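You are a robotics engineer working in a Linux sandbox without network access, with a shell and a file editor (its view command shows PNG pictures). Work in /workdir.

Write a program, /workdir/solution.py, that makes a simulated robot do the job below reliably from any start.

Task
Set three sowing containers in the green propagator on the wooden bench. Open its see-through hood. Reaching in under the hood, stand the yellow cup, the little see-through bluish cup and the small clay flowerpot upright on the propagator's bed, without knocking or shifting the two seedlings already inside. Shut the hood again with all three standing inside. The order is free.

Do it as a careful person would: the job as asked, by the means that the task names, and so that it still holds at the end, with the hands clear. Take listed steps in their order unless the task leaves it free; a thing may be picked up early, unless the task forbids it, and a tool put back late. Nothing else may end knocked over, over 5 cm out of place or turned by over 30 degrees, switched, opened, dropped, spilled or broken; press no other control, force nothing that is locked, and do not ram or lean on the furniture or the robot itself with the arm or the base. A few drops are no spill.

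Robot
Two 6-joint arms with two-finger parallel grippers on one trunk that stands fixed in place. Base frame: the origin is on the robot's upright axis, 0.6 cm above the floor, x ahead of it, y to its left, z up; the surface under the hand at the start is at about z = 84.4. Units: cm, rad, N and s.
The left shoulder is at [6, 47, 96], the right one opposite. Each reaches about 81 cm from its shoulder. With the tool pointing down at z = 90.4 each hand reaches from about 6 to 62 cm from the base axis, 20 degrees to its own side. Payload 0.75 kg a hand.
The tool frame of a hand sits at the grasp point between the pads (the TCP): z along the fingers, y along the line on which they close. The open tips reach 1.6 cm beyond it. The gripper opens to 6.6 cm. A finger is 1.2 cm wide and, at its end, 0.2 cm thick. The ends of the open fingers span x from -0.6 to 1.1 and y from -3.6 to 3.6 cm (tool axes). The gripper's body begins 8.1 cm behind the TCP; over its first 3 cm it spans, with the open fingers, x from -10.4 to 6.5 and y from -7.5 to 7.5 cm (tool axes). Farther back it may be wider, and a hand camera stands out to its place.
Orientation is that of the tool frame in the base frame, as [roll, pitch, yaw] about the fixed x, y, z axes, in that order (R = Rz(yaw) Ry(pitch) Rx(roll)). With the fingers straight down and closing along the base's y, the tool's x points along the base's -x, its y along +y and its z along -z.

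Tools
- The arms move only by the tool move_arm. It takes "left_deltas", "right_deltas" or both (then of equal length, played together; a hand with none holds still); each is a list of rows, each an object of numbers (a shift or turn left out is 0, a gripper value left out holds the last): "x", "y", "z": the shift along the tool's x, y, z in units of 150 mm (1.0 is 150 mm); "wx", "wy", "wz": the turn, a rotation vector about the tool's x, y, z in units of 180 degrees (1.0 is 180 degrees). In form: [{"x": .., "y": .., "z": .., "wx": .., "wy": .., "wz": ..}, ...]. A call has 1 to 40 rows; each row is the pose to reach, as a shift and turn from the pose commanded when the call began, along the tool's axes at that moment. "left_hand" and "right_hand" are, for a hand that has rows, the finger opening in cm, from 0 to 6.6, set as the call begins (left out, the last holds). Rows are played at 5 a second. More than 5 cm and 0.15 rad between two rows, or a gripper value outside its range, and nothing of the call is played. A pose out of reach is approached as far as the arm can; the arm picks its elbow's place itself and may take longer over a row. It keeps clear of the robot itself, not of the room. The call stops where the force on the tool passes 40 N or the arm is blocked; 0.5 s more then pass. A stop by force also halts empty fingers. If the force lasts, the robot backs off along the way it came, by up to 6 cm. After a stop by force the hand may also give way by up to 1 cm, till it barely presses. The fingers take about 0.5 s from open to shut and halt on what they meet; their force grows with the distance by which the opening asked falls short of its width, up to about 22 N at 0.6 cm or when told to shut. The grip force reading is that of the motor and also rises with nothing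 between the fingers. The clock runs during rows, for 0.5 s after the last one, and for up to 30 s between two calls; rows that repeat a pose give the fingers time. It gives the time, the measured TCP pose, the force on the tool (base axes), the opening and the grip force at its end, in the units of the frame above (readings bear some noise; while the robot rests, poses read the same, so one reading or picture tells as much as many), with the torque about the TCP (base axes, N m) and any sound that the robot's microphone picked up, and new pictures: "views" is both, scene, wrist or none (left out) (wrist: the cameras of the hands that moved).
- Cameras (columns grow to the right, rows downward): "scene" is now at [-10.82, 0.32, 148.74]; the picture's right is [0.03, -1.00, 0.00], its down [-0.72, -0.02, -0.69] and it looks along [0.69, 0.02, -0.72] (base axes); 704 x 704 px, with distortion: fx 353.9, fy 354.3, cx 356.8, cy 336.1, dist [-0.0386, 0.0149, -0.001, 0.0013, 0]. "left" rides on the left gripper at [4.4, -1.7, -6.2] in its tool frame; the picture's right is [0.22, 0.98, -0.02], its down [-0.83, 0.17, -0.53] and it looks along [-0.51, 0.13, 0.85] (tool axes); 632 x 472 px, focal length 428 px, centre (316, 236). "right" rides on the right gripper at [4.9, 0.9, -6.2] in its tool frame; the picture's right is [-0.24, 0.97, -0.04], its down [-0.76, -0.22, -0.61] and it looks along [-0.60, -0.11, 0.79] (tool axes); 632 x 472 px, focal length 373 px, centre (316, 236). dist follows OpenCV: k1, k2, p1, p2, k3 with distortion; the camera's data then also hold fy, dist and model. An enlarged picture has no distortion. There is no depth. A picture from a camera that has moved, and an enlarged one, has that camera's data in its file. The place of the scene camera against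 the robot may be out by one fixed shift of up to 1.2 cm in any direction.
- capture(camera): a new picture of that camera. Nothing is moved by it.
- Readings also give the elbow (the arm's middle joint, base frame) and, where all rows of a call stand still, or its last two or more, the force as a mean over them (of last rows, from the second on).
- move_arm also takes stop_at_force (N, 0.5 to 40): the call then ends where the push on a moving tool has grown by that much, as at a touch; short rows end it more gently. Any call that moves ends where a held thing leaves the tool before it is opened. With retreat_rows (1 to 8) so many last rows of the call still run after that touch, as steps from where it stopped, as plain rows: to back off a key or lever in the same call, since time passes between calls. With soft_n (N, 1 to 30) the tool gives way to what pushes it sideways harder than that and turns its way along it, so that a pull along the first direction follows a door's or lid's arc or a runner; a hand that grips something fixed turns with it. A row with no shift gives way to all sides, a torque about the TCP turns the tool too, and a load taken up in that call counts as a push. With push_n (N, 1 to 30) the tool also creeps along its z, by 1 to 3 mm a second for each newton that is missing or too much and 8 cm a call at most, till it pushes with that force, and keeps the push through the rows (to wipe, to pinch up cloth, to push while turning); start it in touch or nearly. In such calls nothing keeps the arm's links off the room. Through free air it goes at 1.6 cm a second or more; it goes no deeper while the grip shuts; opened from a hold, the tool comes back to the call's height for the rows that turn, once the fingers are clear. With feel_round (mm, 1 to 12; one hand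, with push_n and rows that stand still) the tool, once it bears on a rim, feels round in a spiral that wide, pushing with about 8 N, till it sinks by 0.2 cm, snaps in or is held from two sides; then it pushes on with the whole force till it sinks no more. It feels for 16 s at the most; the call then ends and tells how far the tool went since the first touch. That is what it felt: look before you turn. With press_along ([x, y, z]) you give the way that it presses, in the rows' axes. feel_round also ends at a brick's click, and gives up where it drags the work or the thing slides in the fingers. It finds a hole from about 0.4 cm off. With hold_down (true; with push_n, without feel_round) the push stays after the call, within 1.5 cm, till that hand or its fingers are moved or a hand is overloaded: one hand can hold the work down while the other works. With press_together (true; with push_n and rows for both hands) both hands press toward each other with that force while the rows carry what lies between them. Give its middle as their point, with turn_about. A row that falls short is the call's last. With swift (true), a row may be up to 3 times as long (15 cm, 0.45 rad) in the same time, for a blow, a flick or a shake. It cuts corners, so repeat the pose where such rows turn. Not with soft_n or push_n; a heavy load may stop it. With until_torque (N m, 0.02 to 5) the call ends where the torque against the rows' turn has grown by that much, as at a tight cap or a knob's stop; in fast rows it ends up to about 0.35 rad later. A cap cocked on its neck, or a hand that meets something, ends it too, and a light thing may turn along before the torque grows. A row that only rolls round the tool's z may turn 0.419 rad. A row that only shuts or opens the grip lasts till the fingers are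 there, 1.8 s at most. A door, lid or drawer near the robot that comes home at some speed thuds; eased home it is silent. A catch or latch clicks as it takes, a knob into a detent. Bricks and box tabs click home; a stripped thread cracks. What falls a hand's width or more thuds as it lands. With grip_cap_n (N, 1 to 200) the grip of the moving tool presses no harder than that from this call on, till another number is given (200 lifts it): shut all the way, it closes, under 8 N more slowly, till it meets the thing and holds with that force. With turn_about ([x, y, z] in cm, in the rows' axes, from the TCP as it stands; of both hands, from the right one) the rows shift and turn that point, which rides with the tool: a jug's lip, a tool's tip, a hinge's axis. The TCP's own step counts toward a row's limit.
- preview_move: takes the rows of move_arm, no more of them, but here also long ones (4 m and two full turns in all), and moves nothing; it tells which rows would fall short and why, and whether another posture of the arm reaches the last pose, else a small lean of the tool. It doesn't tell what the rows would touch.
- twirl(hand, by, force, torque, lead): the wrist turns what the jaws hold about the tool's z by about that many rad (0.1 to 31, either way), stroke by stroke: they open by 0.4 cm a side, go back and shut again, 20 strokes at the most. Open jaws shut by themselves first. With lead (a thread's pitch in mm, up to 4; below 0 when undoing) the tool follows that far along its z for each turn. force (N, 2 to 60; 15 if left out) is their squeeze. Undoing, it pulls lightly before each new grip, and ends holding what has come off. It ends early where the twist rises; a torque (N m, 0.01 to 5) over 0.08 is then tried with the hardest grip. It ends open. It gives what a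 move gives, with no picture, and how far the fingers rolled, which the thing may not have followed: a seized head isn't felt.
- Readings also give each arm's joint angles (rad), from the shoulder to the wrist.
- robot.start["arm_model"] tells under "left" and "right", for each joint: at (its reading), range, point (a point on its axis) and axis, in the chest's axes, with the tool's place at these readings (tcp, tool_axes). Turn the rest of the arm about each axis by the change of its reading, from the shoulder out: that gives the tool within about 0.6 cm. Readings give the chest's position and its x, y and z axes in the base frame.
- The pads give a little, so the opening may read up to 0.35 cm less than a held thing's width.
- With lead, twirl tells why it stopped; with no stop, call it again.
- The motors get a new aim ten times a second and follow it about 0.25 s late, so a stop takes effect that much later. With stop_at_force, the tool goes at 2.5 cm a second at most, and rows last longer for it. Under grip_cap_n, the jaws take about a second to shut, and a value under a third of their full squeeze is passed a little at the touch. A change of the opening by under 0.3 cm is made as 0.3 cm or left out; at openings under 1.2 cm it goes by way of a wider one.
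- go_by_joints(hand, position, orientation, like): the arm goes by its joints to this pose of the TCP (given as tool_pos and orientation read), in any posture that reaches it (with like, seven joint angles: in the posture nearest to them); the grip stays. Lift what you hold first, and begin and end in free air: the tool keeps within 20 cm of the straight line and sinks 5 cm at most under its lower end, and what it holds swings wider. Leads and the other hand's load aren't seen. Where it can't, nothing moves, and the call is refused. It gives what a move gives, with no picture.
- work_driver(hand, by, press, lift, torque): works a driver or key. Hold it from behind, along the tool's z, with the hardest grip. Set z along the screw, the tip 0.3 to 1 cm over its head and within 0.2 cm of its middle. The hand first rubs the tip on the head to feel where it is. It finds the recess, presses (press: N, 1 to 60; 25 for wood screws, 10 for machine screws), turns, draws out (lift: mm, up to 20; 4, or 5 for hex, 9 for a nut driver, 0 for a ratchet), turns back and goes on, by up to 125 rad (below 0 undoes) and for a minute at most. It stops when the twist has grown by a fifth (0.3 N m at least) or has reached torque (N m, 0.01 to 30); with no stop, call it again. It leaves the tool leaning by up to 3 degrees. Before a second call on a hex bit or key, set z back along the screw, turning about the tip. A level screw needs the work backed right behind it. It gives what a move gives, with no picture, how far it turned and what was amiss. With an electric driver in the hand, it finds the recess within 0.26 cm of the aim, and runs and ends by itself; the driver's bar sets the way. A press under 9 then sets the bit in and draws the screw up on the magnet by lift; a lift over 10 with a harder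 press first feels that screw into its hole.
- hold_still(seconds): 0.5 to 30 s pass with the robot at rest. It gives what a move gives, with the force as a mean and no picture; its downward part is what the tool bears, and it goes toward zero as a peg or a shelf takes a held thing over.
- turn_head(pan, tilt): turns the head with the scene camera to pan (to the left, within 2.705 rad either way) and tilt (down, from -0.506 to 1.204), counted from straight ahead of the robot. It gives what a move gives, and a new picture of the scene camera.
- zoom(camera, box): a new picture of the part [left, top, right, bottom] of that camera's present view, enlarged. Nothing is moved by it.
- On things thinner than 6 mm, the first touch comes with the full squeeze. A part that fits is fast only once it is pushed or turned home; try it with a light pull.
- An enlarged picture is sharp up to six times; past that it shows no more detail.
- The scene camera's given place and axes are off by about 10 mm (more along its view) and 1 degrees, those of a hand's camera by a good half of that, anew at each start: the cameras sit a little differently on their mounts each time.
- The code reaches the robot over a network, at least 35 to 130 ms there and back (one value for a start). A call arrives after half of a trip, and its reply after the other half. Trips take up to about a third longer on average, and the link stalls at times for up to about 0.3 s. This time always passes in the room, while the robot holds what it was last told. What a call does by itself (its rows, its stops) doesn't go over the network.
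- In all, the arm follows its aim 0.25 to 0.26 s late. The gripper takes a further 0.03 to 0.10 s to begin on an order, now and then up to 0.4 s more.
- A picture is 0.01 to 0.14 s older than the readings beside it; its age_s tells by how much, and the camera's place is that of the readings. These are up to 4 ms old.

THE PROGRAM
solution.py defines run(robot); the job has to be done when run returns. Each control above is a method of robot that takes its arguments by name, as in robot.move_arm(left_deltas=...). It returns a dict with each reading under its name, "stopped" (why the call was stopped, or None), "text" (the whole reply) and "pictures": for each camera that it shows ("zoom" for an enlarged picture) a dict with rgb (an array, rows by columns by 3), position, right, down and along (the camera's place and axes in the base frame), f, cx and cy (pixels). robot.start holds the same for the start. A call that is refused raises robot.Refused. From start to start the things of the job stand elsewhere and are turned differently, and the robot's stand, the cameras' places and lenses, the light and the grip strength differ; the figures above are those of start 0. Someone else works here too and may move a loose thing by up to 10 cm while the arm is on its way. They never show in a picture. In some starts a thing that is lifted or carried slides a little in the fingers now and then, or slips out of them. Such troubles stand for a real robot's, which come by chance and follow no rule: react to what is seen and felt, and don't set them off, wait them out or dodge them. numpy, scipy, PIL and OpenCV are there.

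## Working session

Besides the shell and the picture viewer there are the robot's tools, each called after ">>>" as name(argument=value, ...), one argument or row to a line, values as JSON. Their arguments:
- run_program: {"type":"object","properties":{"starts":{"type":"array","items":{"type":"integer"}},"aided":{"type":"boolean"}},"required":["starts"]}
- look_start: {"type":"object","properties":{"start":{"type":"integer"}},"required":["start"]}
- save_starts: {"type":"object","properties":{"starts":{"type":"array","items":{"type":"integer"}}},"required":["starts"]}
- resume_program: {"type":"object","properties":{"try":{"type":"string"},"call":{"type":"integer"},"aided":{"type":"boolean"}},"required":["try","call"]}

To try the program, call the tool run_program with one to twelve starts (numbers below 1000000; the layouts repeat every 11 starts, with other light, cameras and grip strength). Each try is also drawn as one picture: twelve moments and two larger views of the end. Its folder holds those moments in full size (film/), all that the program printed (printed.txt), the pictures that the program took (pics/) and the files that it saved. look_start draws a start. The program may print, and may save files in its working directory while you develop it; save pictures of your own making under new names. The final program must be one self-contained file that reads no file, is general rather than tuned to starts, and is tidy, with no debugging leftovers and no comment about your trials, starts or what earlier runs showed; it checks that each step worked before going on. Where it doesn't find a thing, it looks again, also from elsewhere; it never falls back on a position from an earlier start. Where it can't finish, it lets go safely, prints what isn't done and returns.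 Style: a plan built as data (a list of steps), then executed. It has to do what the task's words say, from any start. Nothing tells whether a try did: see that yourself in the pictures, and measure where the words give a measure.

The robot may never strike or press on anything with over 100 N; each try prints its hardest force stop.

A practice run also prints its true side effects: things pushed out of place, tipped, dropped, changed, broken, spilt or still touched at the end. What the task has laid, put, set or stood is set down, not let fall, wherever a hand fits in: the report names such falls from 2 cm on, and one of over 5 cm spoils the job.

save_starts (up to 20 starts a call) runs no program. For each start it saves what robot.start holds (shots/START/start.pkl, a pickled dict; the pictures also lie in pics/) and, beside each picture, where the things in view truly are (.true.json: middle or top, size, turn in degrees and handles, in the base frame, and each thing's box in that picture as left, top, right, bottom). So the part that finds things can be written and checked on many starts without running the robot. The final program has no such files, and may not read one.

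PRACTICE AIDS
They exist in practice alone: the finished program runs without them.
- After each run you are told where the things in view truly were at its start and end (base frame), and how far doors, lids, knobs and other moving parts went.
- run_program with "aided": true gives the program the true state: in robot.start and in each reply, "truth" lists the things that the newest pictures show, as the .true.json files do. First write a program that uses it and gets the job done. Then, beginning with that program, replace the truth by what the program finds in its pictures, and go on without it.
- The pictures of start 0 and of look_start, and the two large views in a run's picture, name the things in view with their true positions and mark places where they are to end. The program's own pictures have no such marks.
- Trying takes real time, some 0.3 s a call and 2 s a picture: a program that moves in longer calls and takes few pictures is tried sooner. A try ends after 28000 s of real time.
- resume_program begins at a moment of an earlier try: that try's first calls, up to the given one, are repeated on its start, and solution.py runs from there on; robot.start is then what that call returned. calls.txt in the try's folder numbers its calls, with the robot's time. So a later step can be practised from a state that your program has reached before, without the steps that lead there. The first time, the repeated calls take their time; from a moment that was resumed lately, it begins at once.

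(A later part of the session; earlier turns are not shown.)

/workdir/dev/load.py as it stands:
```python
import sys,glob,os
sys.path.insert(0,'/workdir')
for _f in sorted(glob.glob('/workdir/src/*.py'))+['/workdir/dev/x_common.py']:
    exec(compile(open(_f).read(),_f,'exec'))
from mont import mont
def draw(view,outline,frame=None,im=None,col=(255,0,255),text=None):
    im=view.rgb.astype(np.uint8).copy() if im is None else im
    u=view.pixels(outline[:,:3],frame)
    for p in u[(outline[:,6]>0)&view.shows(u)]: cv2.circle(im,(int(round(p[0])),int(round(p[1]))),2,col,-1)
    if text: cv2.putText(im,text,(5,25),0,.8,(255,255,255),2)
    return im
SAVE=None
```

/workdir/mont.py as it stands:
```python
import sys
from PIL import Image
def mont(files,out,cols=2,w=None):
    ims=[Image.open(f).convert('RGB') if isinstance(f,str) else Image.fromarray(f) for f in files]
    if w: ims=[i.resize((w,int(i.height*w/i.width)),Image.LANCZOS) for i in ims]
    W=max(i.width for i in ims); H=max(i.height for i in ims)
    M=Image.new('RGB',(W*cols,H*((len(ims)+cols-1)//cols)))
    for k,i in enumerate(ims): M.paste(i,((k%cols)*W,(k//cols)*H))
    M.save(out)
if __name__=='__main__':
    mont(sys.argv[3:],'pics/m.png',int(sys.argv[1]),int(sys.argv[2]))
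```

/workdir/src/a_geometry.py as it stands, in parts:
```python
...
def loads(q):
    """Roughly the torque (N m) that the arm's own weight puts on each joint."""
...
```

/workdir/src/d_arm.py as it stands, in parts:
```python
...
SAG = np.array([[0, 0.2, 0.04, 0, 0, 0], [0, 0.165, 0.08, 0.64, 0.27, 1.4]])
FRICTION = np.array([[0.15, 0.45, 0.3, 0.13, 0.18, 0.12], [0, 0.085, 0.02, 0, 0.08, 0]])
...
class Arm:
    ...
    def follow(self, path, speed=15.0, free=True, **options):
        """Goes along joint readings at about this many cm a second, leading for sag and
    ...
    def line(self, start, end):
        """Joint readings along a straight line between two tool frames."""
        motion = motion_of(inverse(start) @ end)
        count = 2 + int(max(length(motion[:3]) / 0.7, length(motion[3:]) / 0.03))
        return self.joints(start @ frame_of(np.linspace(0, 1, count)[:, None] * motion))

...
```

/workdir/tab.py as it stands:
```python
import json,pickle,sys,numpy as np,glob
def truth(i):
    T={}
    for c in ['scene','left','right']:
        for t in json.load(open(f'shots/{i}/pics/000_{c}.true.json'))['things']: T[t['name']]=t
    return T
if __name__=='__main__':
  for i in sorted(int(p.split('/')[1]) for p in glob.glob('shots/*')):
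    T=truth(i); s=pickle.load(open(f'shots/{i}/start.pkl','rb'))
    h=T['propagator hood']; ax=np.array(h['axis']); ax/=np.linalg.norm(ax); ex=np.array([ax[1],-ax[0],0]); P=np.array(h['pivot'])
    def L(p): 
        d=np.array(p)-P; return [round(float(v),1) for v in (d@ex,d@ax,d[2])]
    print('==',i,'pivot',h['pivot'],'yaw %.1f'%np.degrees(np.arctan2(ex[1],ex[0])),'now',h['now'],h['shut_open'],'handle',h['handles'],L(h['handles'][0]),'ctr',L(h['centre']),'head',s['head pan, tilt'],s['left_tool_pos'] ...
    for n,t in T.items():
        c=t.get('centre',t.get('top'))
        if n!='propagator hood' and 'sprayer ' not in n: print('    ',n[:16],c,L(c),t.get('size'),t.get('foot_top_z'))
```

```bash
cd /workdir; python3 dev/rep.py runs/020_start11 runs/020_start16 runs/020_start17 runs/020_start18 runs/020_start19
```

```text
== runs/020_start11
 Ey0.77[.1 .3 0]t0 Eb0.79[.2 .2 0]t0 Ec0.7[0 .2 0]t0
   r 1.0 [-14. -29.] L25f1 | c[-.1 -.1 0] t0/0 .86 .79 v.59 !0.5 | G[-.4 .3 .1] t2 w1.02 | c[-.4 .2 .3] t4/2 .56 .66 v.53 | c[0 0 1.3] t4/5 .6 .66 v.54 | c[0 -.7 2.2] t9/7 .61 .59 v.55
  !! call 89 move_arm small clay flowerpot moved [-14.05 -29.61   5.6 ] -> [-13.94 -29.11   3.4 ] 0 tools [-44.56  73.14  24.17] [-12.55 -32.77   8.12]
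 | R[.1 -.1 0] | c[0 -.1 0] t0/0 .85 .82 v.68
   l 22.2 [-3. 6.] L33f1 | c[0 0 -.5] t0/0 .68 .83 v.84 | G[.1 .2 -.4] t2 w0.78 | c[.3 .1 -.4] t4/2 .79 .83 v.24 | c[-.3 .4 .2] t12/7 .78 .85 v.20 <TROUBLE Couldn't carry it to the bed: there is no way to its place for the clay flowerpot.>
  !! call 116 move_arm small clay flowerpot moved [-14.93 -23.19  11.  ] -> [-15.33 -23.28   4.1 ] 6 tools [-14.7  -19.91  13.88] [ -47.75 -100.45   23.76]
 !1.0 Ey0.87[.3 .7 0]t0 Eb0.79[.4 .6 0]t0 Ec0.62[.3 .2 0]t0
   r 8.0 [ -4.2 -14.4] L49f0 | y[-.1 -.1 .3] t0/0 .7 .96 v.61
   r 8.0 [ -4.2 -14.4] L49f0 | y[-.1 -.2 .3] t0/0 .7 .97 v.62 | G[0 -.1 .3] t1 w0.46 | y[.2 -.8 .6] t9/1 .82 .94 v.36 | y[.7 -.4 .7] t3/6 .72 .91 v.36 | y[.3 -.1 0] t8/9 .87 .98 v.35 | y[.2 0 0] t4/5 .82 .98 v.38 | R[.2 0 0] | y[.3 -.1 -.1] t0/0 .66 .98 v.62
   l 6.1 [-5.8 7.2] L41f1 | c[-.1 -.1 -.4] t0/0 .89 .85 v.72 !0.4 | G[-.4 .2 -.3] t2 w1.01 | c[-.1 -.1 -.4] t1/2 .78 .71 v.67 | c[0 -.1 -.5] t1/3 .78 .75 v.68 | c[0 -.1 -.4] t2/3 .77 .76 v.67 | c[.1 -.1 -.4] t3/3 .78 .76 v.67 | c[0 -.1 -.4] t3/2 .79 .76 v.67 | R[-.1 -.3 0] | c[.1 -.1 -.4] t0/0 .88 .88 v.77
   r 1.0 [-14. -33.] L33f1 | b[.1 .1 .1] t0/0 .8 .95 v.82 | G[0 .1 .1] t3 w0.59 | b[.1 .2 .1] t2/2 .85 .98 v.48 | b[0 .2 0] t1/0 .85 .98 v.47 | b[0 .2 0] t1/0 .85 .94 v.47 | R[.1 .2 0] | b[.1 .3 0] t0/0 .82 .97 v.74
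   l 3.2 [-6.6 15.6] L33f1 | b[.1 .1 -.4] t0/0 .8 .88 v.85 !0.4 | G[0 .4 -.1] t4 w0.62 | b[.7 .9 .5] t8/5 .79 .89 v.30 <STOPPED stopped in row 3 (left hand): the force on the tool passed its limit at 40 N (the readings are from after the stop); the commanded pose is now> <TROUBLE Couldn't carry it to the bed: the left arm was stopped: stopped in row 3 (left hand): the force on the tool passed its limit at 40 N (the read> !0.9 !0.9 Eb0.76[.4 .5 0]t0
   l 3.0 [-6.6 15.6] L33f1 | b[.1 -.1 -.6] t0/0 .83 .9 v.78 !0.3 | G[-.1 .2 -.3] t1 w0.61 | b[0 0 -.5] t3/2 .83 .89 v.24 | b[.1 0 -.4] t1/1 .8 .83 v.24 | b[.1 0 -.4] t1/2 .85 .74 v.23 | b[.1 0 -.3] t1/1 .88 .81 v.25 | b[.1 .1 -.3] t1/1 .86 .64 v.25 !0.4 | R[.2 -.2 0] | b[.1 0 -.4] t0/0 .86 .69 v.84 By0.78 Bb0.63 Bc0.66 <END 777.2 1593>
== runs/020_start16
 <narrow route 1> Ey0.84[0 .4 0]t0 Eb0.77[.1 .3 0]t0 Ec0.75[.1 .4 -.1]t0
   r 2.4 [ -5.8 -14.4] L33f1
  !! call 72 move_arm dosing cup moved [ -9.7 -45.6   3.2] -> [-11.3 -53.5   3.2] 0 tools [-40.54  71.47  23.82] [-10.52 -67.48  45.08]
 | b[-.3 -7.3 .1] t0/0 .13 .0 v.62 <TROUBLE Couldn't pick up the bluish cup: the bluish cup isn't where it seemed to be.> Ey0.85[.1 .9 0]t0 Eb0.78[.5 .5 0]t0 Ec0.73[.2 .5 -.1]t0
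   r 6.3 [-5.8 4.8] L49f1 | c[.8 -.4 -.3] t0/0 .9 .89 v.74
   r 6.3 [-5.8 4.8] L49f1 | c[.7 -.5 -.4] t0/0 .87 .91 v.58 !0.4 | G[.4 -.3 -.3] t2 w0.28 | c[.7 -.4 -.4] t3/2 .78 .84 v.48 | c[.5 -.5 -.5] t4/2 .78 .83 v.71 | c[.3 -.5 -.6] t5/3 .79 .82 v.72 | c[.1 -.2 -.6] t5/3 .77 .75 v.71 | c[-.1 0 -.6] t6/3 .8 .76 v.69 | R[-.3 -.1 -.1] | c[-.1 0 -.5] t0/0 .85 .92 v.56
   r 2.1 [ -6.6 -15.6] L33f1 | b[.7 -.7 -.4] t0/0 .84 .9 v.77
   r 2.1 [ -6.6 -15.6] L33f1 | b[.7 -.7 -.4] t0/0 .83 .91 v.84 | G[.6 -.6 -.4] t2 w0.42 | b[.7 -.7 -.5] t1/2 .83 .97 v.29 | b[.6 -.5 -.5] t1/2 .84 .97 v.28 | b[.4 -.5 -.5] t1/1 .84 .86 v.29 | b[.3 -.4 -.6] t0/1 .87 .66 v.29 | R[.2 -.3 0] | b[.2 -.3 -.5] t0/0 .81 .72 v.85
   r 6.5 [-4.2 -6. ] L49f1 | y[.5 -.7 -.1] t0/0 .7 .92 v.64
   r 6.5 [-4.2 -6. ] L49f1 | y[.5 -.7 -.1] t0/0 .77 .94 v.69 | G[.5 -.7 0] t2 w0.39 | y[.5 -.7 -.1] t2/2 .95 .94 v.22 | y[.5 -.7 -.3] t3/4 .93 .85 v.21 | y[.6 -.6 -.3] t6/5 .87 .84 v.21 | y[.3 -.3 -.5] t6/6 .92 .87 v.21 | y[.4 -.2 -.5] t6/5 .91 .92 v.20 !0.4 | R[.3 -.2 0] | y[.5 -.3 -.4] t0/0 .8 .93 v.65 By0.82 Bb0.61 Bc0.7 <END 506.3 1049>
== runs/020_start17
 Ey0.89[.4 .4 .1]t0 Eb0.78[.3 .3 .1]t0 Ec0.73[.1 .3 0]t0
   l 2.9 [-6.6 15.6] L33f1
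  !! call 73 move_arm dosing cup moved [-14.73 -30.82   2.9 ] -> [-13.3  -36.41   2.9 ] 0 tools [-9.53 20.39 31.04] [ -46.02 -127.62   23.45]
 | b[2.9 -7.7 .2] t0/0 .19 .1 v.53 <TROUBLE Couldn't pick up the bluish cup: the bluish cup isn't where it seemed to be.> Ey0.88[.7 .8 .1]t0 Eb0.77[.5 .2 .1]t0 Ec0.73[0 .6 0]t0
   l 3.0 [-6.6 15.6] L33f1 | b[.3 0 0] t0/0 .81 .94 v.86 | G[.5 0 0] t1 w0.48 | b[.2 .1 .1] t1/1 .79 .98 v.24 | b[.2 0 0] t1/1 .77 .98 v.24 | b[.1 -.1 0] t2/1 .83 .62 v.25 | b[0 -.1 0] t2/1 .82 .68 v.24 | b[0 -.1 .1] t2/2 .81 .64 v.24 | R[-.1 0 .1] | b[.1 -.1 0] t0/0 .85 .67 v.86
   r 1.0 [ -2. -37.] L25f1 | c[.1 .1 -.1] t0/0 .79 .85 v.81 !0.3 | G[.4 .1 0] t1 w0.99 | c[.1 -.1 .2] t3/1 .78 .83 v.56 | c[.1 0 .3] t1/3 .79 .85 v.59 | c[.2 0 .3] t1/3 .78 .86 v.53 | R[.1 0 0] | c[.2 .2 .1] t0/0 .85 .86 v.83
   l 2.1 [-5. -3.6] L41f1 | c[.2 0 -.1] t0/0 .66 .85 v.77 !0.3 | G[.2 .3 0] t2 w1.12 | c[0 .1 .2] t5/4 .81 .86 v.19 | c[-.1 .1 .1] t5/0 .79 .84 v.18 | c[-.1 -.1 .2] t4/2 .82 .85 v.26 | c[-.1 0 .2] t4/2 .83 .84 v.26 !0.3 | R[-.2 -.2 0] | c[.2 -.1 -.2] t0/0 .81 .84 v.82
   l 5.7 [ -5. -14.4] L49f1 | y[.3 0 .1] t0/0 .84 .97 v.62 | G[.4 0 .1] t1 w0.51 | y[.3 .1 .2] t2/1 .95 .97 v.19 <STOPPED stopped in row 4 (left hand): the force on the tool passed its limit at 40 N (the readings are from after the stop); the commanded pose is now> <TROUBLE Couldn't carry it to the bed: the left arm was stopped: stopped in row 4 (left hand): the force on the tool passed its limit at 40 N (the read> !1.0 !0.3 Ey0.87[.6 .7 .1]t0
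   l 5.4 [ -5. -14.4] L49f1 | y[.4 0 .1] t0/0 .83 .97 v.62 | G[.4 .2 .1] t1 w0.55 | y[.3 .1 .1] t1/1 .93 .96 v.19 | y[.3 .2 .2] t1/1 .95 .92 v.19 | y[.1 .1 .1] t1/1 .99 .88 v.19 | y[0 0 .1] t2/2 .98 .9 v.19 | R[.2 0 .1] | y[.3 -.1 0] t0/0 .86 .92 v.79 By0.85 Bb0.55 Bc0.71 <END 672.9 1222>
== runs/020_start18
 Ey0.84[.2 .4 0]t0 Eb0.76[.2 .3 .1]t0 Ec0.77[0 .3 0]t0
   r 6.3 [ -4.2 -13.2] L49f0 | y[.1 -.1 -.1] t0/0 .81 .97 v.52 | G[.3 0 0] t1 w0.45 | y[.1 .2 0] t0/1 .77 .97 v.30 | y[.1 0 -.1] t4/4 .78 .99 v.34 | y[.1 .2 -.1] t3/3 .79 .99 v.29 | y[.2 0 -.1] t6/5 .79 .98 v.28 !0.3 | R[.2 .3 0] | y[.2 -.1 -.1] t0/0 .85 .96 v.51
   r 8.9 [-5.8 3.6] L49f0 | c[.4 .2 .1] t0/0 .66 .96 v.70 !0.5 | G[-.1 .2 .1] t1 w0.66 | c[.4 .1 .1] t7/7 .7 .94 v.36 | c[.3 .1 0] t5/4 .65 .98 v.36 | c[.3 0 -.1] t7/6 .66 .97 v.40 | c[.4 0 -.1] t7/7 .67 .97 v.39 | c[.3 0 -.2] t7/6 .64 .97 v.40 <STOPPED stopped in row 6 (right hand): the force on the tool passed its limit at 40 N (the readings are from after the stop); the commanded pose is no> <TROUBLE Couldn't stand it there: the right arm was stopped: stopped in row 6 (right hand): the force on the tool passed its limit at 40 N (the reading> !0.8
  !! call 122 move_arm small clay flowerpot moved [-5.37  3.34  9.6 ] -> [-5.37  4.25  8.5 ] 0 tools [-59.91  69.49  22.89] [-8.9   4.11 13.53]
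 <STOPPED stopped in row 4 (right hand): the force on the tool passed its limit at 40 N (the readings are from after the stop); the commanded pose is no> <STOPPED stopped in row 6 (right hand): the force on the tool passed its limit at 40 N (the readings are from after the stop); the commanded pose is no> <TROUBLE Couldn't take the hands clear: the right arm was stopped: stopped in row 6 (right hand): the force on the tool passed its limit at 40 N (the r> Eb0.76[.4 .2 .1]t0 Ec0.73[.2 -.6 0]t0
   l 5.3 [-6.6 14.4] L33f1 !0.6 !0.4 <unsettled [0.03 0.07 0.49] [-1.09  0.78  0.88 -0.3   0.94 -2.4 ] [12.9, -26.4, 1.4]> | b[.5 .2 0] t0/0 .81 .98 v.72 <unsettled [ 0.23 -0.18  0.56] [-1.09  0.78  0.88 -0.3   0.96 -2.41] [-0.5, -1.0, -7.7]>
  !! call 154 move_arm dosing cup moved [-13.06 -27.48   3.  ] -> [-12.48 -29.13   3.  ] 0 tools [-16.7  -25.14   7.9 ] [ -41.18 -101.81   23.07]
 <unsettled [-0.1   0.22 -0.91] [-1.1   0.87  0.76 -0.3   0.94 -2.43] [-1.8, 5.1, 15.1]> <TROUBLE Couldn't pick up the bluish cup: the left hand doesn't get where it should.> !0.6 Eb0.77[.5 .2 .1]t0 Ec0.73[.3 -.7 0]t0
   l 5.1 [-6.6 14.4] L33f1 <unsettled [ 0.1  -0.23  0.54] [-1.19  0.87  0.71  0.24  1.03  2.5 ] [0.5, -2.1, -5.7]> | b[.3 .1 0] t0/0 .89 .96 v.85 !0.3 <unsettled [ 0.27 -0.37  1.11] [-1.19  0.87  0.73  0.25  1.03  2.5 ] [-10.4, 29.0, -3.0]> <TROUBLE Couldn't pick up the bluish cup: the left hand doesn't get where it should.>
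  !! call 191 move_arm dosing cup moved [-12.94 -28.57   3.  ] -> [-14.24 -26.8    3.  ] 0 tools [-13.94 -25.04   7.35] [ -41.18 -101.81   23.07]
 Eb0.76[.4 .3 .1]t0 Ec0.73[.3 -.7 0]t0
   l 7.2 [-6.6 14.4] L41f0 !0.5 !0.3 !0.5 | b[.2 .1 .2] t0/0 .76 .95 v.91 <unsettled [-0.01 -0.07  0.07] [-1.23  0.67  1.12  0.19  0.63 -0.15] [6.4, -16.8, -3.6]> !0.3 <unsettled [ 0.17 -0.29  0.85] [-1.23  0.8   0.99  0.18  0.65 -0.12] [-8.0, 24.3, -1.4]> <TROUBLE Couldn't pick up the bluish cup: the left hand doesn't get where it should.> !1.2 !0.5 Eb0.73[.5 .3 .1]t0 Ec0.72[.2 -.7 0]t0
   l 5.6 [-6.6 14.4] L33f1 <unsettled [-0.01 -0.07  0.65] [-1.1   0.65  1.11 -0.31  0.85 -2.4 ] [-11.4, 21.0, -2.8]> | b[.5 .2 0] t0/0 .81 .89 v.75 !0.3 !0.3 | G[.3 .3 0] t0 w0.53 | b[.5 .1 0] t1/0 .79 .87 v.54 | b[.5 .2 -.1] t1/0 .8 .76 v.54 | b[.4 .2 0] t1/1 .8 .69 v.54 | b[.3 .1 0] t2/1 .81 .7 v.54 | b[.3 .1 0] t2/2 .8 .71 v.56 | R[.5 .1 .1] | b[.3 .1 0] t0/0 .85 .73 v.77 By0.84 Bb0.55 Bc0.72 <unsettled [ 0.01 -0.03  0.71] [-0.92  0.41  0.67  0.47  1.53  0.91] [-14.0, 18.2, -16.5]> <END 727.2 1317>
== runs/020_start19
 Ey0.92[.3 .2 0]t0 Eb0.82[.3 .2 0]t0 Ec0.79[.2 .3 .1]t0
   l 6.4 [-4.2 -3.6] L49f0 | y[.1 -.2 0] t0/0 .71 .97 v.63 !0.4 | G[.2 .2 .1] t2 w0.55 | y[.1 .1 .1] t2/2 .92 .98 v.36 | y[.1 0 .2] t1/2 .94 .98 v.42 | y[.1 .3 .4] t3/4 .86 .96 v.37 | y[-.5 .6 .7] t4/4 .68 .91 v.36 | y[-.8 .5 .6] t1/6 .72 .9 v.38 | y[-.8 .1 .6] t1/7 .72 .91 v.37 !0.6 | R[-.3 .1 0] | y[.3 0 0] t0/0 .68 .97 v.63
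   l 4.6 [-6.6 15.6] L26f1 | b[.1 0 -.2] t0/0 .84 .97 v.86 | G[0 -.1 0] t2 w0.51 | b[.2 .1 -.1] t2/2 .88 .97 v.35 | b[.2 0 -.1] t1/1 .87 .85 v.36 | b[.1 .1 0] t0/0 .88 .75 v.39 | b[.2 0 -.1] t1/1 .89 .77 v.37 | b[.1 .1 -.1] t6/6 .85 .66 v.49 !0.3 | R[-.1 .1 0] | b[.2 .1 -.1] t0/0 .83 .7 v.86
   r 5.2 [ -5.8 -14.4] L49f1 | c[.1 .3 0] t0/0 .86 .94 v.66 | G[.1 .5 0] t2 w0.59 | c[.2 .3 -.1] t5/9 .8 .88 v.60 | c[.2 .3 -.1] t5/5 .86 .9 v.67 <STOPPED stopped in row 5 (right hand): the held thing left the tool; the commanded pose is now the measured one time: 382.4> <TROUBLE Couldn't carry it to the bed: the right arm was stopped: stopped in row 5 (right hand): the held thing left the tool; the commanded pose is no> Ec0.79[0 .2 0]t0
   l 3.3 [ -5.8 -14.4] L41f1 | c[.2 0 -.1] t0/0 .83 .92 v.77 !0.4 | G[.1 .4 -.1] t1 w0.53 | c[.2 0 -.1] t4/5 .84 .92 v.33 | c[.1 .1 -.1] t1/2 .82 .88 v.28 | c[.4 0 -.3] t6/5 .87 .87 v.27 | R[.3 -.1 0] | c[.2 .1 -.2] t0/0 .67 .88 v.86 By0.88 Bb0.64 Bc0.75 <END 534.7 995>
```

```bash
cd /workdir; cat dev/k5.py; echo; cat dev/k7.py; python3 dev/k5.py runs/020_start1* runs/019_start2*
```

```text
import numpy as np,sys
np.set_printoptions(suppress=True,precision=2,linewidth=200)
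for d in sys.argv[1:]:
    D=np.loadtxt(d+'/follow.txt'); mv=np.abs(D[:,10:16]-D[:,4:10]).max(1); err=np.linalg.norm(D[:,40:43],axis=1); free=D[:,2]>0
    small=(mv<.04)&free; mid=(mv>=.04)&(mv<.4)&free; big=(mv>=.4)&free
    print(d[-8:],'n',small.sum(),mid.sum(),big.sum(),'err p50/p90/max',*[np.percentile(err[m],[50,90,100]) for m in (small,mid,big)],'trim',np.degrees(np.abs(D[:,34:40]).max(0)))

from g1 import *
from scipy.optimize import least_squares
sets=[]
for d in sys.argv[1:]:
  for side in ('left','right'):
    D=np.loadtxt(d+'/follow.txt'); D=D[(D[:,2]>0)&(D[:,1]==SIDES[side])&(D[:,12]>.7)]
    if len(D)<25: continue
    a=Arm(FakeRobot(int(d.split('start')[1])%66),side); sets.append((D,links(a.q)[2],d[-7:]+side[0],a.reading[side+'_tool_pos'],a.reading[side+'_orientation'],a.q))
def res(D,T0,e,P):
    tgt,q,lead,dr=D[:,10:16],D[:,16:22],D[:,22:28],D[:,28:34]; L=loads(q); mv=np.abs(q-D[:,4:10])
    c=joints_for(T0@frame_of(e)@inverse(T0)@links(tgt+lead)[2])
    return np.nan_to_num(np.degrees(q-c)-(P[0]+P[1]*L-dr*(P[2]+P[3]*abs(L))))*(mv>.0015)
P0=np.r_[SAG,FRICTION]
def f(x): return np.r_[np.concatenate([res(s[0],s[1],x[24+6*i:30+6*i],P0+x[:24].reshape(4,6)).ravel() for i,s in enumerate(sets)]),x[:24]*.5]
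x=least_squares(f,np.zeros(24+6*len(sets)),loss='soft_l1',f_scale=.1).x
np.set_printoptions(precision=3); P=P0+x[:24].reshape(4,6); print(P)
for i,s in enumerate(sets):
    e=x[24+6*i:30+6*i]; print(s[2],e,s[3],s[4],s[5],'\n    cmd q',joints_for(s[1]@frame_of(e)),'mad',np.median(abs(res(s[0],s[1],0*e,P0)),0),np.median(abs(res(s[0],s[1],e,P)),0))
_start11 n 44 27 48 err p50/p90/max [0.2  0.34 0.94] [0.21 0.36 0.69] [ 0.28  0.92 15.29] trim [0.46 1.15 0.93 0.73 0.62 0.76]
_start16 n 22 17 36 err p50/p90/max [0.17 0.21 0.39] [0.16 0.3  0.63] [0.23 0.41 0.47] trim [0.53 0.48 0.41 0.54 0.4  0.5 ]
_start17 n 34 27 41 err p50/p90/max [0.22 0.41 0.87] [0.21 0.41 0.5 ] [ 0.26  0.67 14.81] trim [0.59 1.15 1.11 0.57 0.86 0.6 ]
_start18 n 66 23 40 err p50/p90/max [0.72 1.27 1.85] [0.35 1.17 1.75] [  0.3    1.68 111.41] trim [0.5  1.15 1.15 1.12 1.15 1.12]
_start19 n 24 21 40 err p50/p90/max [0.22 0.6  1.34] [0.2  0.37 5.31] [0.18 0.6  1.07] trim [0.7  1.15 0.57 0.45 0.54 0.53]
_start20 n 33 15 36 err p50/p90/max [0.21 0.77 0.83] [0.23 0.61 0.8 ] [0.39 0.81 1.7 ] trim [0.72 2.01 1.46 2.01 0.61 0.87]
_start21 n 22 13 31 err p50/p90/max [0.22 0.48 0.59] [0.15 0.4  0.8 ] [0.47 0.66 1.16] trim [0.74 1.01 2.01 1.3  1.08 1.15]
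```

```bash
cd /workdir; for s in 11 17 18; do grep -A22 STOPPED runs/020_start$s/debug.txt | grep -E "STOPPED|force|joint|moment" | cut -c1-200; echo; done
```

```text
  # STOPPED stopped in row 3 (left hand): the force on the tool passed its limit at 40 N (the readings are from after the stop); the commanded pose is now the measured one time: 620.0
left_wrist_force: [-0.7, 0.1, 1.5]
left_moment: [0.37, 0.12, 0.02]
left_grasp_force: 33.1
left_joint angles: [1.206, 0.958, 0.0, 0.599, -0.162, 1.066, -2.649]
right_wrist_force: [-0.2, -3.8, 2.5]
right_moment: [0.1, -0.06, 0.0]
right_grasp_force: 0.2
right_joint angles: [-1.747, 0.147, 0.0, 1.307, -0.003, 1.696, 0.003]
left joints allow a turn about the tool's z of: [0.349, -5.585]
stopped in row 3 (left hand): the force on the tool passed its limit at 40 N (the readings are from after the stop); the commanded pose is now the measured one

  # STOPPED stopped in row 4 (left hand): the force on the tool passed its limit at 40 N (the readings are from after the stop); the commanded pose is now the measured one time: 526.4
left_wrist_force: [-10.7, 26.7, -3.7]
left_moment: [-0.03, -0.06, -0.01]
left_grasp_force: 25.8
left_joint angles: [1.162, 0.927, 0.0, 0.667, -0.284, 0.745, -2.728]
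right_wrist_force: [-1.7, -4.5, 3.7]
right_moment: [0.31, -0.01, 0.0]
right_grasp_force: 0.1
right_joint angles: [-1.751, 0.143, 0.0, 1.297, -0.007, 1.7, 0.0]
left joints allow a turn about the tool's z of: [0.175, -5.76]
stopped in row 4 (left hand): the force on the tool passed its limit at 40 N (the readings are from after the stop); the commanded pose is now the measured one

  # STOPPED stopped in row 6 (right hand): the force on the tool passed its limit at 40 N (the readings are from after the stop); the commanded pose is now the measured one time: 318.2
left_wrist_force: [-1.5, 1.6, 0.5]
left_moment: [-0.03, -0.11, -0.01]
left_grasp_force: 0.1
left_joint angles: [-1.745, 0.147, 0.0, 1.292, -0.003, 1.707, 0.002]
right_wrist_force: [-5.3, -8.3, -2.3]
right_moment: [-0.13, -0.12, -0.01]
right_grasp_force: 32.7
right_joint angles: [1.066, 0.942, 0.0, 0.522, -0.11, 0.836, 0.003]
right joints allow a turn about the tool's z of: [2.967, -2.967]
stopped in row 6 (right hand): the force on the tool passed its limit at 40 N (the readings are from after the stop); the commanded pose is now the measured one
  # STOPPED stopped in row 4 (right hand): the force on the tool passed its limit at 40 N (the readings are from after the stop); the commanded pose is now the measured one time: 322.7
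left_wrist_force: [-0.9, 1.9, 1.6]
left_moment: [-0.08, -0.08, 0.0]
left_grasp_force: 0.0
left_joint angles: [-1.745, 0.147, 0.0, 1.292, -0.003, 1.707, 0.002]
right_wrist_force: [-17.5, -31.4, -6.8]
right_moment: [0.28, -0.26, 0.03]
right_grasp_force: 0.2
right_joint angles: [1.07, 0.901, 0.0, 0.581, -0.113, 0.815, 0.012]
right joints allow a turn about the tool's z of: [2.967, -2.967]
stopped in row 4 (right hand): the force on the tool passed its limit at 40 N (the readings are from after the stop); the commanded pose is now the measured one
  # STOPPED stopped in row 6 (right hand): the force on the tool passed its limit at 40 N (the readings are from after the stop); the commanded pose is now the measured one time: 324.8
left_wrist_force: [-1.4, 1.6, 1.7]
left_moment: [-0.08, -0.09, -0.01]
left_grasp_force: 0.1
left_joint angles: [-1.745, 0.147, 0.0, 1.292, -0.003, 1.707, 0.002]
right_wrist_force: [8.7, 16.2, 4.9]
right_moment: [-0.26, 0.07, -0.06]
right_grasp_force: 0.0
right_joint angles: [1.094, 0.899, 0.0, 0.579, -0.134, 0.789, 0.089]
right joints allow a turn about the tool's z of: [2.967, -3.142]
stopped in row 6 (right hand): the force on the tool passed its limit at 40 N (the readings are from after the stop); the commanded pose is now the measured one
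```

```bash
cd /workdir; cat dev/g1.py | head -30; sed -n 118,128p runs/020_start18/calls.txt | cut -c1-250; python3 - <<'E'
import numpy as np
np.set_printoptions(suppress=True,precision=2,linewidth=220)
D=np.loadtxt('runs/020_start18/follow.txt')
for r in D[(D[:,0]>112)&(D[:,0]<175)]:
    print(int(r[0]),int(r[1]),int(r[2]),int(r[3]),'q',r[16:22],'err',np.degrees(r[10:16]-r[16:22]),'dir',r[28:34].astype(int),'lead',np.degrees(r[22:28]),r[40:43])
E
```

```text
from load import *
from tab import truth
class FakeRobot:
    def __init__(s,i): s.start=pickle.load(open(f'/workdir/shots/{i}/start.pkl','rb'))
def setup(i):
    r=FakeRobot(i); sc,stand=truth_scene(truth(i)); arms=[Arm(r,s) for s in SIDES]
    for a,b in zip(arms,arms[::-1]):
        a.other=b; a.stand=stand
        q=np.array([SIDES[a.side]*1.2,-.75,1.85,0,1.5,0])
        a.reading=dict(a.reading); a.reading[a.side+'_joint angles']=np.insert(q*a.signs,2,0)
    return sc,arms
DOWN=np.diag([-1.,1,-1,1])
def pinch(pot,side,lean,flip):
    r_in=pot.radius-pot.kind.wall; w=.55; al=.3
    depth=min((1.2*r_in-2*w*np.cos(lean))/np.tan(lean+al)-w*np.sin(lean),2.0)
    ahead=(depth+w*np.sin(lean))*np.tan(lean+al)/2
    z0,r0,z1,r1=pot.kind.profile[-1]; taper=np.arctan2((r1-r0)*pot.radius,(z1-z0)*pot.height)
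    return shift(0,side*(pot.radius-pot.kind.wall/2),pot.height)@turn(X,-side*taper)@shift(ahead,0,-depth)@turn(Y,-lean)@DOWN@turn(Z,flip*np.pi)@shift(-.25,0,-1.6)
if __name__=='__main__':
  for i in range(11):
    sc,arms=setup(i); sc=replace(sc,hood_angle=HOOD_OPEN); print('== layout',i,[p.foot[:2] for p in sc.seedlings])
    for k in CONTAINERS:
        pot=sc.containers[k]
        xs,ys=np.meshgrid(np.arange(-7,4,1.5),np.arange(-15,15.1,2.)); S=np.c_[xs.ravel(),ys.ravel(),0*xs.ravel()+5]
        ring=S[:,None]+pot.rings(count=16)
        ok=np.min([hood_distance(ring,a) for a in np.linspace(0,HOOD_OPEN,25)],0).min(1)>.7
        for p in sc.seedlings: ok&=length(S-p.foot)>pot.radius+p.radius+1.2
        S=S[ok]
        for arm in arms:
            line=[]; t0=time.time()
118 315.4 s move_arm
119 315.5 s capture
120 318.2 s move_arm
121 319.5 s move_arm
122 321.3 s move_arm
123 322.7 s move_arm
124 324.8 s move_arm
125 330.9 s move_arm
126 336.1 s move_arm
127 337.3 s turn_head
128 337.4 s zoom
114 -1 1 12 q [ 0.9   0.22  1.68  0.83  0.71 -1.37] err [-0.18  0.21  0.02  0.13 -0.05 -0.17] dir [ 1  1 -1 -1 -1  1] lead [ 0.37 -0.6  -0.97 -0.14 -0.34  0.36] [ 0.17 -0.03 -0.18]
116 -1 1 24 q [ 1.2   0.43  1.31 -0.36  0.6   0.33] err [ 0.1   0.06 -0.19 -0.3   0.26  0.16] dir [ 1  1 -1 -1  1  1] lead [ 0.25 -0.56 -0.99 -0.38 -0.02  0.23] [-0.02  0.02  0.05]
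118 -1 1 21 q [ 1.07  1.    0.39 -0.12  0.91  0.01] err [ 0.17 -1.69  3.16 -0.46 -1.8  -0.25] dir [-1  1 -1  1  1 -1] lead [-0.14 -0.59 -1.01  0.13  0.2   0.  ] [-0.17 -0.07  0.18]
120 -1 1 6 q [ 1.07  0.94  0.52 -0.11  0.84  0.  ] err [ 0.18 -0.66  0.76 -0.49 -0.21  0.46] dir [-1 -1  1 -1 -1  1] lead [-0.03 -3.21  0.12 -0.31 -0.42  0.22] [-0.14 -0.07  0.31]
121 -1 0 3 q [ 1.07  0.94  0.5  -0.11  0.85  0.  ] err [ 0.   -0.11  1.94 -0.05 -1.19  0.12] dir [-1 -1  1 -1 -1  1] lead [-0.03 -3.21  0.12 -0.3  -0.42  0.22] [-0.04 -0.06 -1.05]
123 -1 0 9 q [ 1.07  0.9   0.58 -0.11  0.81  0.01] err [ 0.03 -8.12 11.82 -0.58 -3.87  0.48] dir [ 1 -1  1 -1 -1  1] lead [ 0.21 -3.08  0.12 -0.3  -0.42  0.22] [-0.8  -1.92  1.84]
124 -1 1 58 q [ 1.09  0.9   0.58 -0.13  0.79  0.09] err [-162.95  -42.91   41.31    7.68   52.2    -5.1 ] dir [-1  1  1 -1  1  1] lead [-0.03 -0.64  0.15 -0.28 -0.17  0.2 ] [ -30.79 -106.74    8.35]
126 -1 1 47 q [-1.74  0.13  1.31 -0.    1.69  0.  ] err [-0.34  1.38 -0.4   0.17  0.4  -0.11] dir [-1  1  1 -1  1 -1] lead [-0.03 -0.64  0.15 -0.28 -0.17 -0.24] [-0.2  -0.26 -0.75]
139 1 1 44 q [-1.09  0.78  0.9  -0.3   0.93 -2.4 ] err [-0.07  0.15 -2.25  0.24  1.62 -0.67] dir [ 1  1 -1  1 -1 -1] lead [ 0.35 -0.34 -0.61  0.14 -0.35  0.02] [ 0.06 -0.26  1.1 ]
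143 1 1 4 q [-1.09  0.79  0.89 -0.3   0.94 -2.42] err [ 0.16 -0.59 -1.56 -0.22  1.1   0.02] dir [-1  1 -1  1  1 -1] lead [-0.17 -0.3  -1.07  0.27  0.06 -0.44] [ 0.18 -0.16  1.59]
144 1 1 4 q [-1.09  0.79  0.89 -0.31  0.94 -2.42] err [ 0.05 -0.25 -1.67  0.47  0.81 -0.04] dir [ 1 -1 -1 -1  1 -1] lead [ 0.2  -2.88 -1.47 -0.25  0.46 -0.44] [ 0.3  -0.19  1.27]
145 1 1 4 q [-1.09  0.78  0.89 -0.3   0.95 -2.41] err [-0.07 -0.07 -1.67  0.24  0.53 -0.15] dir [ 1 -1 -1  1  1 -1] lead [ 0.23 -3.05 -1.87  0.11  0.86 -0.46] [ 0.19 -0.35  1.14]
146 1 1 4 q [-1.09  0.78  0.88 -0.29  0.96 -2.42] err [ 0.16 -0.07 -0.87 -0.33 -0.28  0.36] dir [-1 -1 -1  1  1 -1] lead [-0.06 -3.1  -1.87  0.29  1.23 -0.57] [ 0.3  -0.27  0.76]
147 1 1 3 q [-1.09  0.78  0.88 -0.3   0.94 -2.4 ] err [ 0.05 -0.07 -0.87  0.24  1.1  -0.96] dir [ 1 -1 -1 -1 -1  1] lead [ 0.19 -3.15 -1.87  0.08  0.09  0.12] [0.03 0.07 0.49]
149 1 1 3 q [-1.09  0.78  0.89 -0.3   0.94 -2.4 ] err [-0.07 -0.24 -1.18  0.11  1.08 -0.7 ] dir [ 1 -1 -1  1  1 -1] lead [ 0.2  -2.87 -1.07  0.27  0.06 -0.44] [-0.06 -0.11  0.9 ]
150 1 1 3 q [-1.09  0.78  0.89 -0.3   0.94 -2.42] err [ 0.27 -0.24 -1.24 -0.23  0.8   0.1 ] dir [-1 -1 -1  1  1 -1] lead [-0.17 -3.04 -1.47  0.35  0.46 -0.84] [ 0.28 -0.06  1.02]
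151 1 1 4 q [-1.09  0.78  0.88 -0.3   0.96 -2.41] err [ 0.27 -0.24 -0.55  0.11  0.11 -0.3 ] dir [ 1 -1 -1 -1  1  1] lead [ 0.15 -3.21 -1.87 -0.25  0.86  0.12] [0.38 0.04 0.62]
152 1 1 3 q [-1.09  0.78  0.88 -0.3   0.95 -2.42] err [ 0.04 -0.13 -0.66 -0.11  0.4   0.38] dir [ 1 -1 -1  1  1 -1] lead [ 0.34 -3.37 -1.87  0.19  0.94 -0.77] [ 0.05 -0.09  0.55]
153 1 1 3 q [-1.09  0.78  0.88 -0.3   0.96 -2.41] err [ 0.04 -0.13 -0.55  0.11 -0.29 -0.02] dir [ 1 -1 -1 -1  1  1] lead [ 0.37 -3.46 -1.87 -0.17  1.21 -0.09] [ 0.23 -0.18  0.56]
154 1 1 6 q [-1.1   0.86  0.79 -0.3   0.93 -2.42] err [-0.09  1.72 -1.81  0.23  1.25 -0.56] dir [-1  1 -1  1 -1 -1] lead [-0.17 -0.32 -1.07  0.27  0.09 -0.44] [-0.04 -0.13 -0.98]
155 1 1 3 q [-1.1   0.86  0.78 -0.3   0.92 -2.42] err [ 0.02  1.44 -1.52  0.18  1.82 -0.56] dir [-1  1 -1  1  1 -1] lead [-0.23  0.08 -1.47  0.44  0.06 -0.83] [-0.1   0.11 -0.94]
156 1 1 4 q [-1.1   0.88  0.76 -0.29  0.94 -2.44] err [ 0.14  0.75 -0.03 -0.17  0.85  0.25] dir [-1  1 -1  1  1 -1] lead [-0.22  0.48 -1.87  0.56  0.46 -1.22] [-0.09  0.28 -0.99]
157 1 1 4 q [-1.1   0.88  0.76 -0.3   0.94 -2.42] err [-0.09  0.64 -0.03  0.58  1.08 -0.67] dir [ 1  1 -1 -1  1  1] lead [ 0.2   0.65 -1.87 -0.25  0.86  0.12] [-0.2   0.3  -0.95]
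158 1 1 4 q [-1.1   0.87  0.76 -0.3   0.93 -2.43] err [ 0.02  0.87 -0.44  0.23  1.25 -0.15] dir [-1  1 -1  1  1 -1] lead [-0.13  0.65 -1.87  0.45  1.26 -1.05] [-0.14  0.26 -0.94]
159 1 1 4 q [-1.1   0.87  0.76 -0.3   0.94 -2.43] err [ 0.02  0.87 -0.44  0.23  1.08 -0.15] dir [-1  1 -1  1  1 -1] lead [-0.11  0.65 -1.87  0.61  1.27 -1.16] [-0.1   0.22 -0.91]
161 1 0 6 q [-1.09  0.78  0.91 -0.31  0.93 -2.4 ] err [ 0.14 -0.97 -1.6   0.11  0.46 -0.32] dir [ 1 -1  1 -1  1  1] lead [ 0.2  -2.86  0.17 -0.25  0.06  0.13] [ 0.38 -0.27  2.14]
163 1 1 49 q [ 1.75  0.14  1.29  0.02  1.7  -0.  ] err [ 0.29  0.52  0.46 -0.97 -0.17  0.  ] dir [1 1 1 1 1 1] lead [0.2  0.36 0.18 0.5  0.09 0.11] [ 0.12  0.08 -0.6 ]
```

```bash
cd /workdir; cat dev/k6.py; cat dev/load.py; ls runs/*/follow.txt
```

```text
from load import *
rows=[]
for d in sys.argv[1:]:
    D=np.loadtxt(d+'/follow.txt'); D=D[(D[:,2]>0)&(D[:,1]>0)]; tgt,q,lead,dr=D[:,10:16],D[:,16:22],D[:,22:28],D[:,28:34]; mv=np.abs(q-D[:,4:10]); L=loads(q)
    res=np.degrees(q-tgt-lead)-(SAG[0]+SAG[1]*L-dr*(FRICTION[0]+FRICTION[1]*abs(L))); ims=[]
    for j in range(5):
        im=np.full((170,270,3),255,np.uint8); im[85]=0; im[[35,135]]=200; im[:,0]=0; im[0]=100
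        for i in range(len(q)): cv2.circle(im,(5+int(i*260/len(q)),int(85-50*np.clip(res[i,j],-1.6,1.6))),3 if mv[i,j]>.02 else 2 if mv[i,j]>.0015 else 1,(0,0,255) if dr[i,j]>0 else (255,0,0),-1)
        ims.append(im)
    rows.append(np.hstack(ims))
cv2.imwrite('pics/m.png',np.vstack(rows))
import sys,glob,os
sys.path.insert(0,'/workdir')
for _f in sorted(glob.glob('/workdir/src/*.py'))+['/workdir/dev/x_common.py']:
    exec(compile(open(_f).read(),_f,'exec'))
from mont import mont
def draw(view,outline,frame=None,im=None,col=(255,0,255),text=None):
    im=view.rgb.astype(np.uint8).copy() if im is None else im
    u=view.pixels(outline[:,:3],frame)
    for p in u[(outline[:,6]>0)&view.shows(u)]: cv2.circle(im,(int(round(p[0])),int(round(p[1]))),2,col,-1)
    if text: cv2.putText(im,text,(5,25),0,.8,(255,255,255),2)
    return im
SAVE=None
runs/019_start11/follow.txt
runs/019_start12/follow.txt
runs/019_start14/follow.txt
runs/019_start15/follow.txt
runs/019_start20/follow.txt
runs/019_start21/follow.txt
runs/020_start11/follow.txt
runs/020_start16/follow.txt
runs/020_start17/follow.txt
runs/020_start18/follow.txt
runs/020_start19/follow.txt
```

```bash
cd /workdir; cat > dev/k9.py <<'E'
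from load import *
# per run and arm: lag (read - command) of shoulder / elbow against load, by direction
rows=[]
for d in sys.argv[1:]:
    ims=[]
    for side in (1,-1):
        D=np.loadtxt(d+'/follow.txt'); D=D[(D[:,2]>0)&(D[:,1]==side)&(D[:,12]>.62)]; tgt,q,lead,dr=D[:,10:16],D[:,16:22],D[:,22:28],D[:,28:34]; mv=np.abs(q-D[:,4:10]); L=loads(q)
        res=np.degrees(q-tgt-lead)
        for j,(lo,hi) in ((1,(-1,10)),(2,(0,4.5))):
            im=np.full((200,300,3),255,np.uint8); s=30 if j==1 else 50
            for v in range(-2,5): im[int(np.clip(140-s*v,0,199))]=200
            im[140]=0; im[:,0]=0; im[0]=100
            P=lambda l,r:(int((l-lo)/(hi-lo)*300),int(140-s*r))
            for sg in (1,-1):
                f=lambda l:SAG[0,j]+SAG[1,j]*l-sg*(FRICTION[0,j]+FRICTION[1,j]*l)
                cv2.line(im,P(0,f(0)),P(hi,f(hi)),(0,160,0))
            for i in range(len(q)): cv2.circle(im,P(L[i,j],res[i,j]),3 if mv[i,j]>.02 else 2 if mv[i,j]>.0015 else 1,(0,0,255) if dr[i,j]>0 else (255,0,0),-1)
            cv2.putText(im,'%s %d j%d'%(d[-2:],side,j),(3,14),0,.45,(0,0,0)); ims.append(im)
    rows.append(np.hstack(ims))
cv2.imwrite('/workdir/pics/m.png',np.vstack(rows))
E
python3 dev/k9.py runs/020_start1*
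```

```text
(no output)
```

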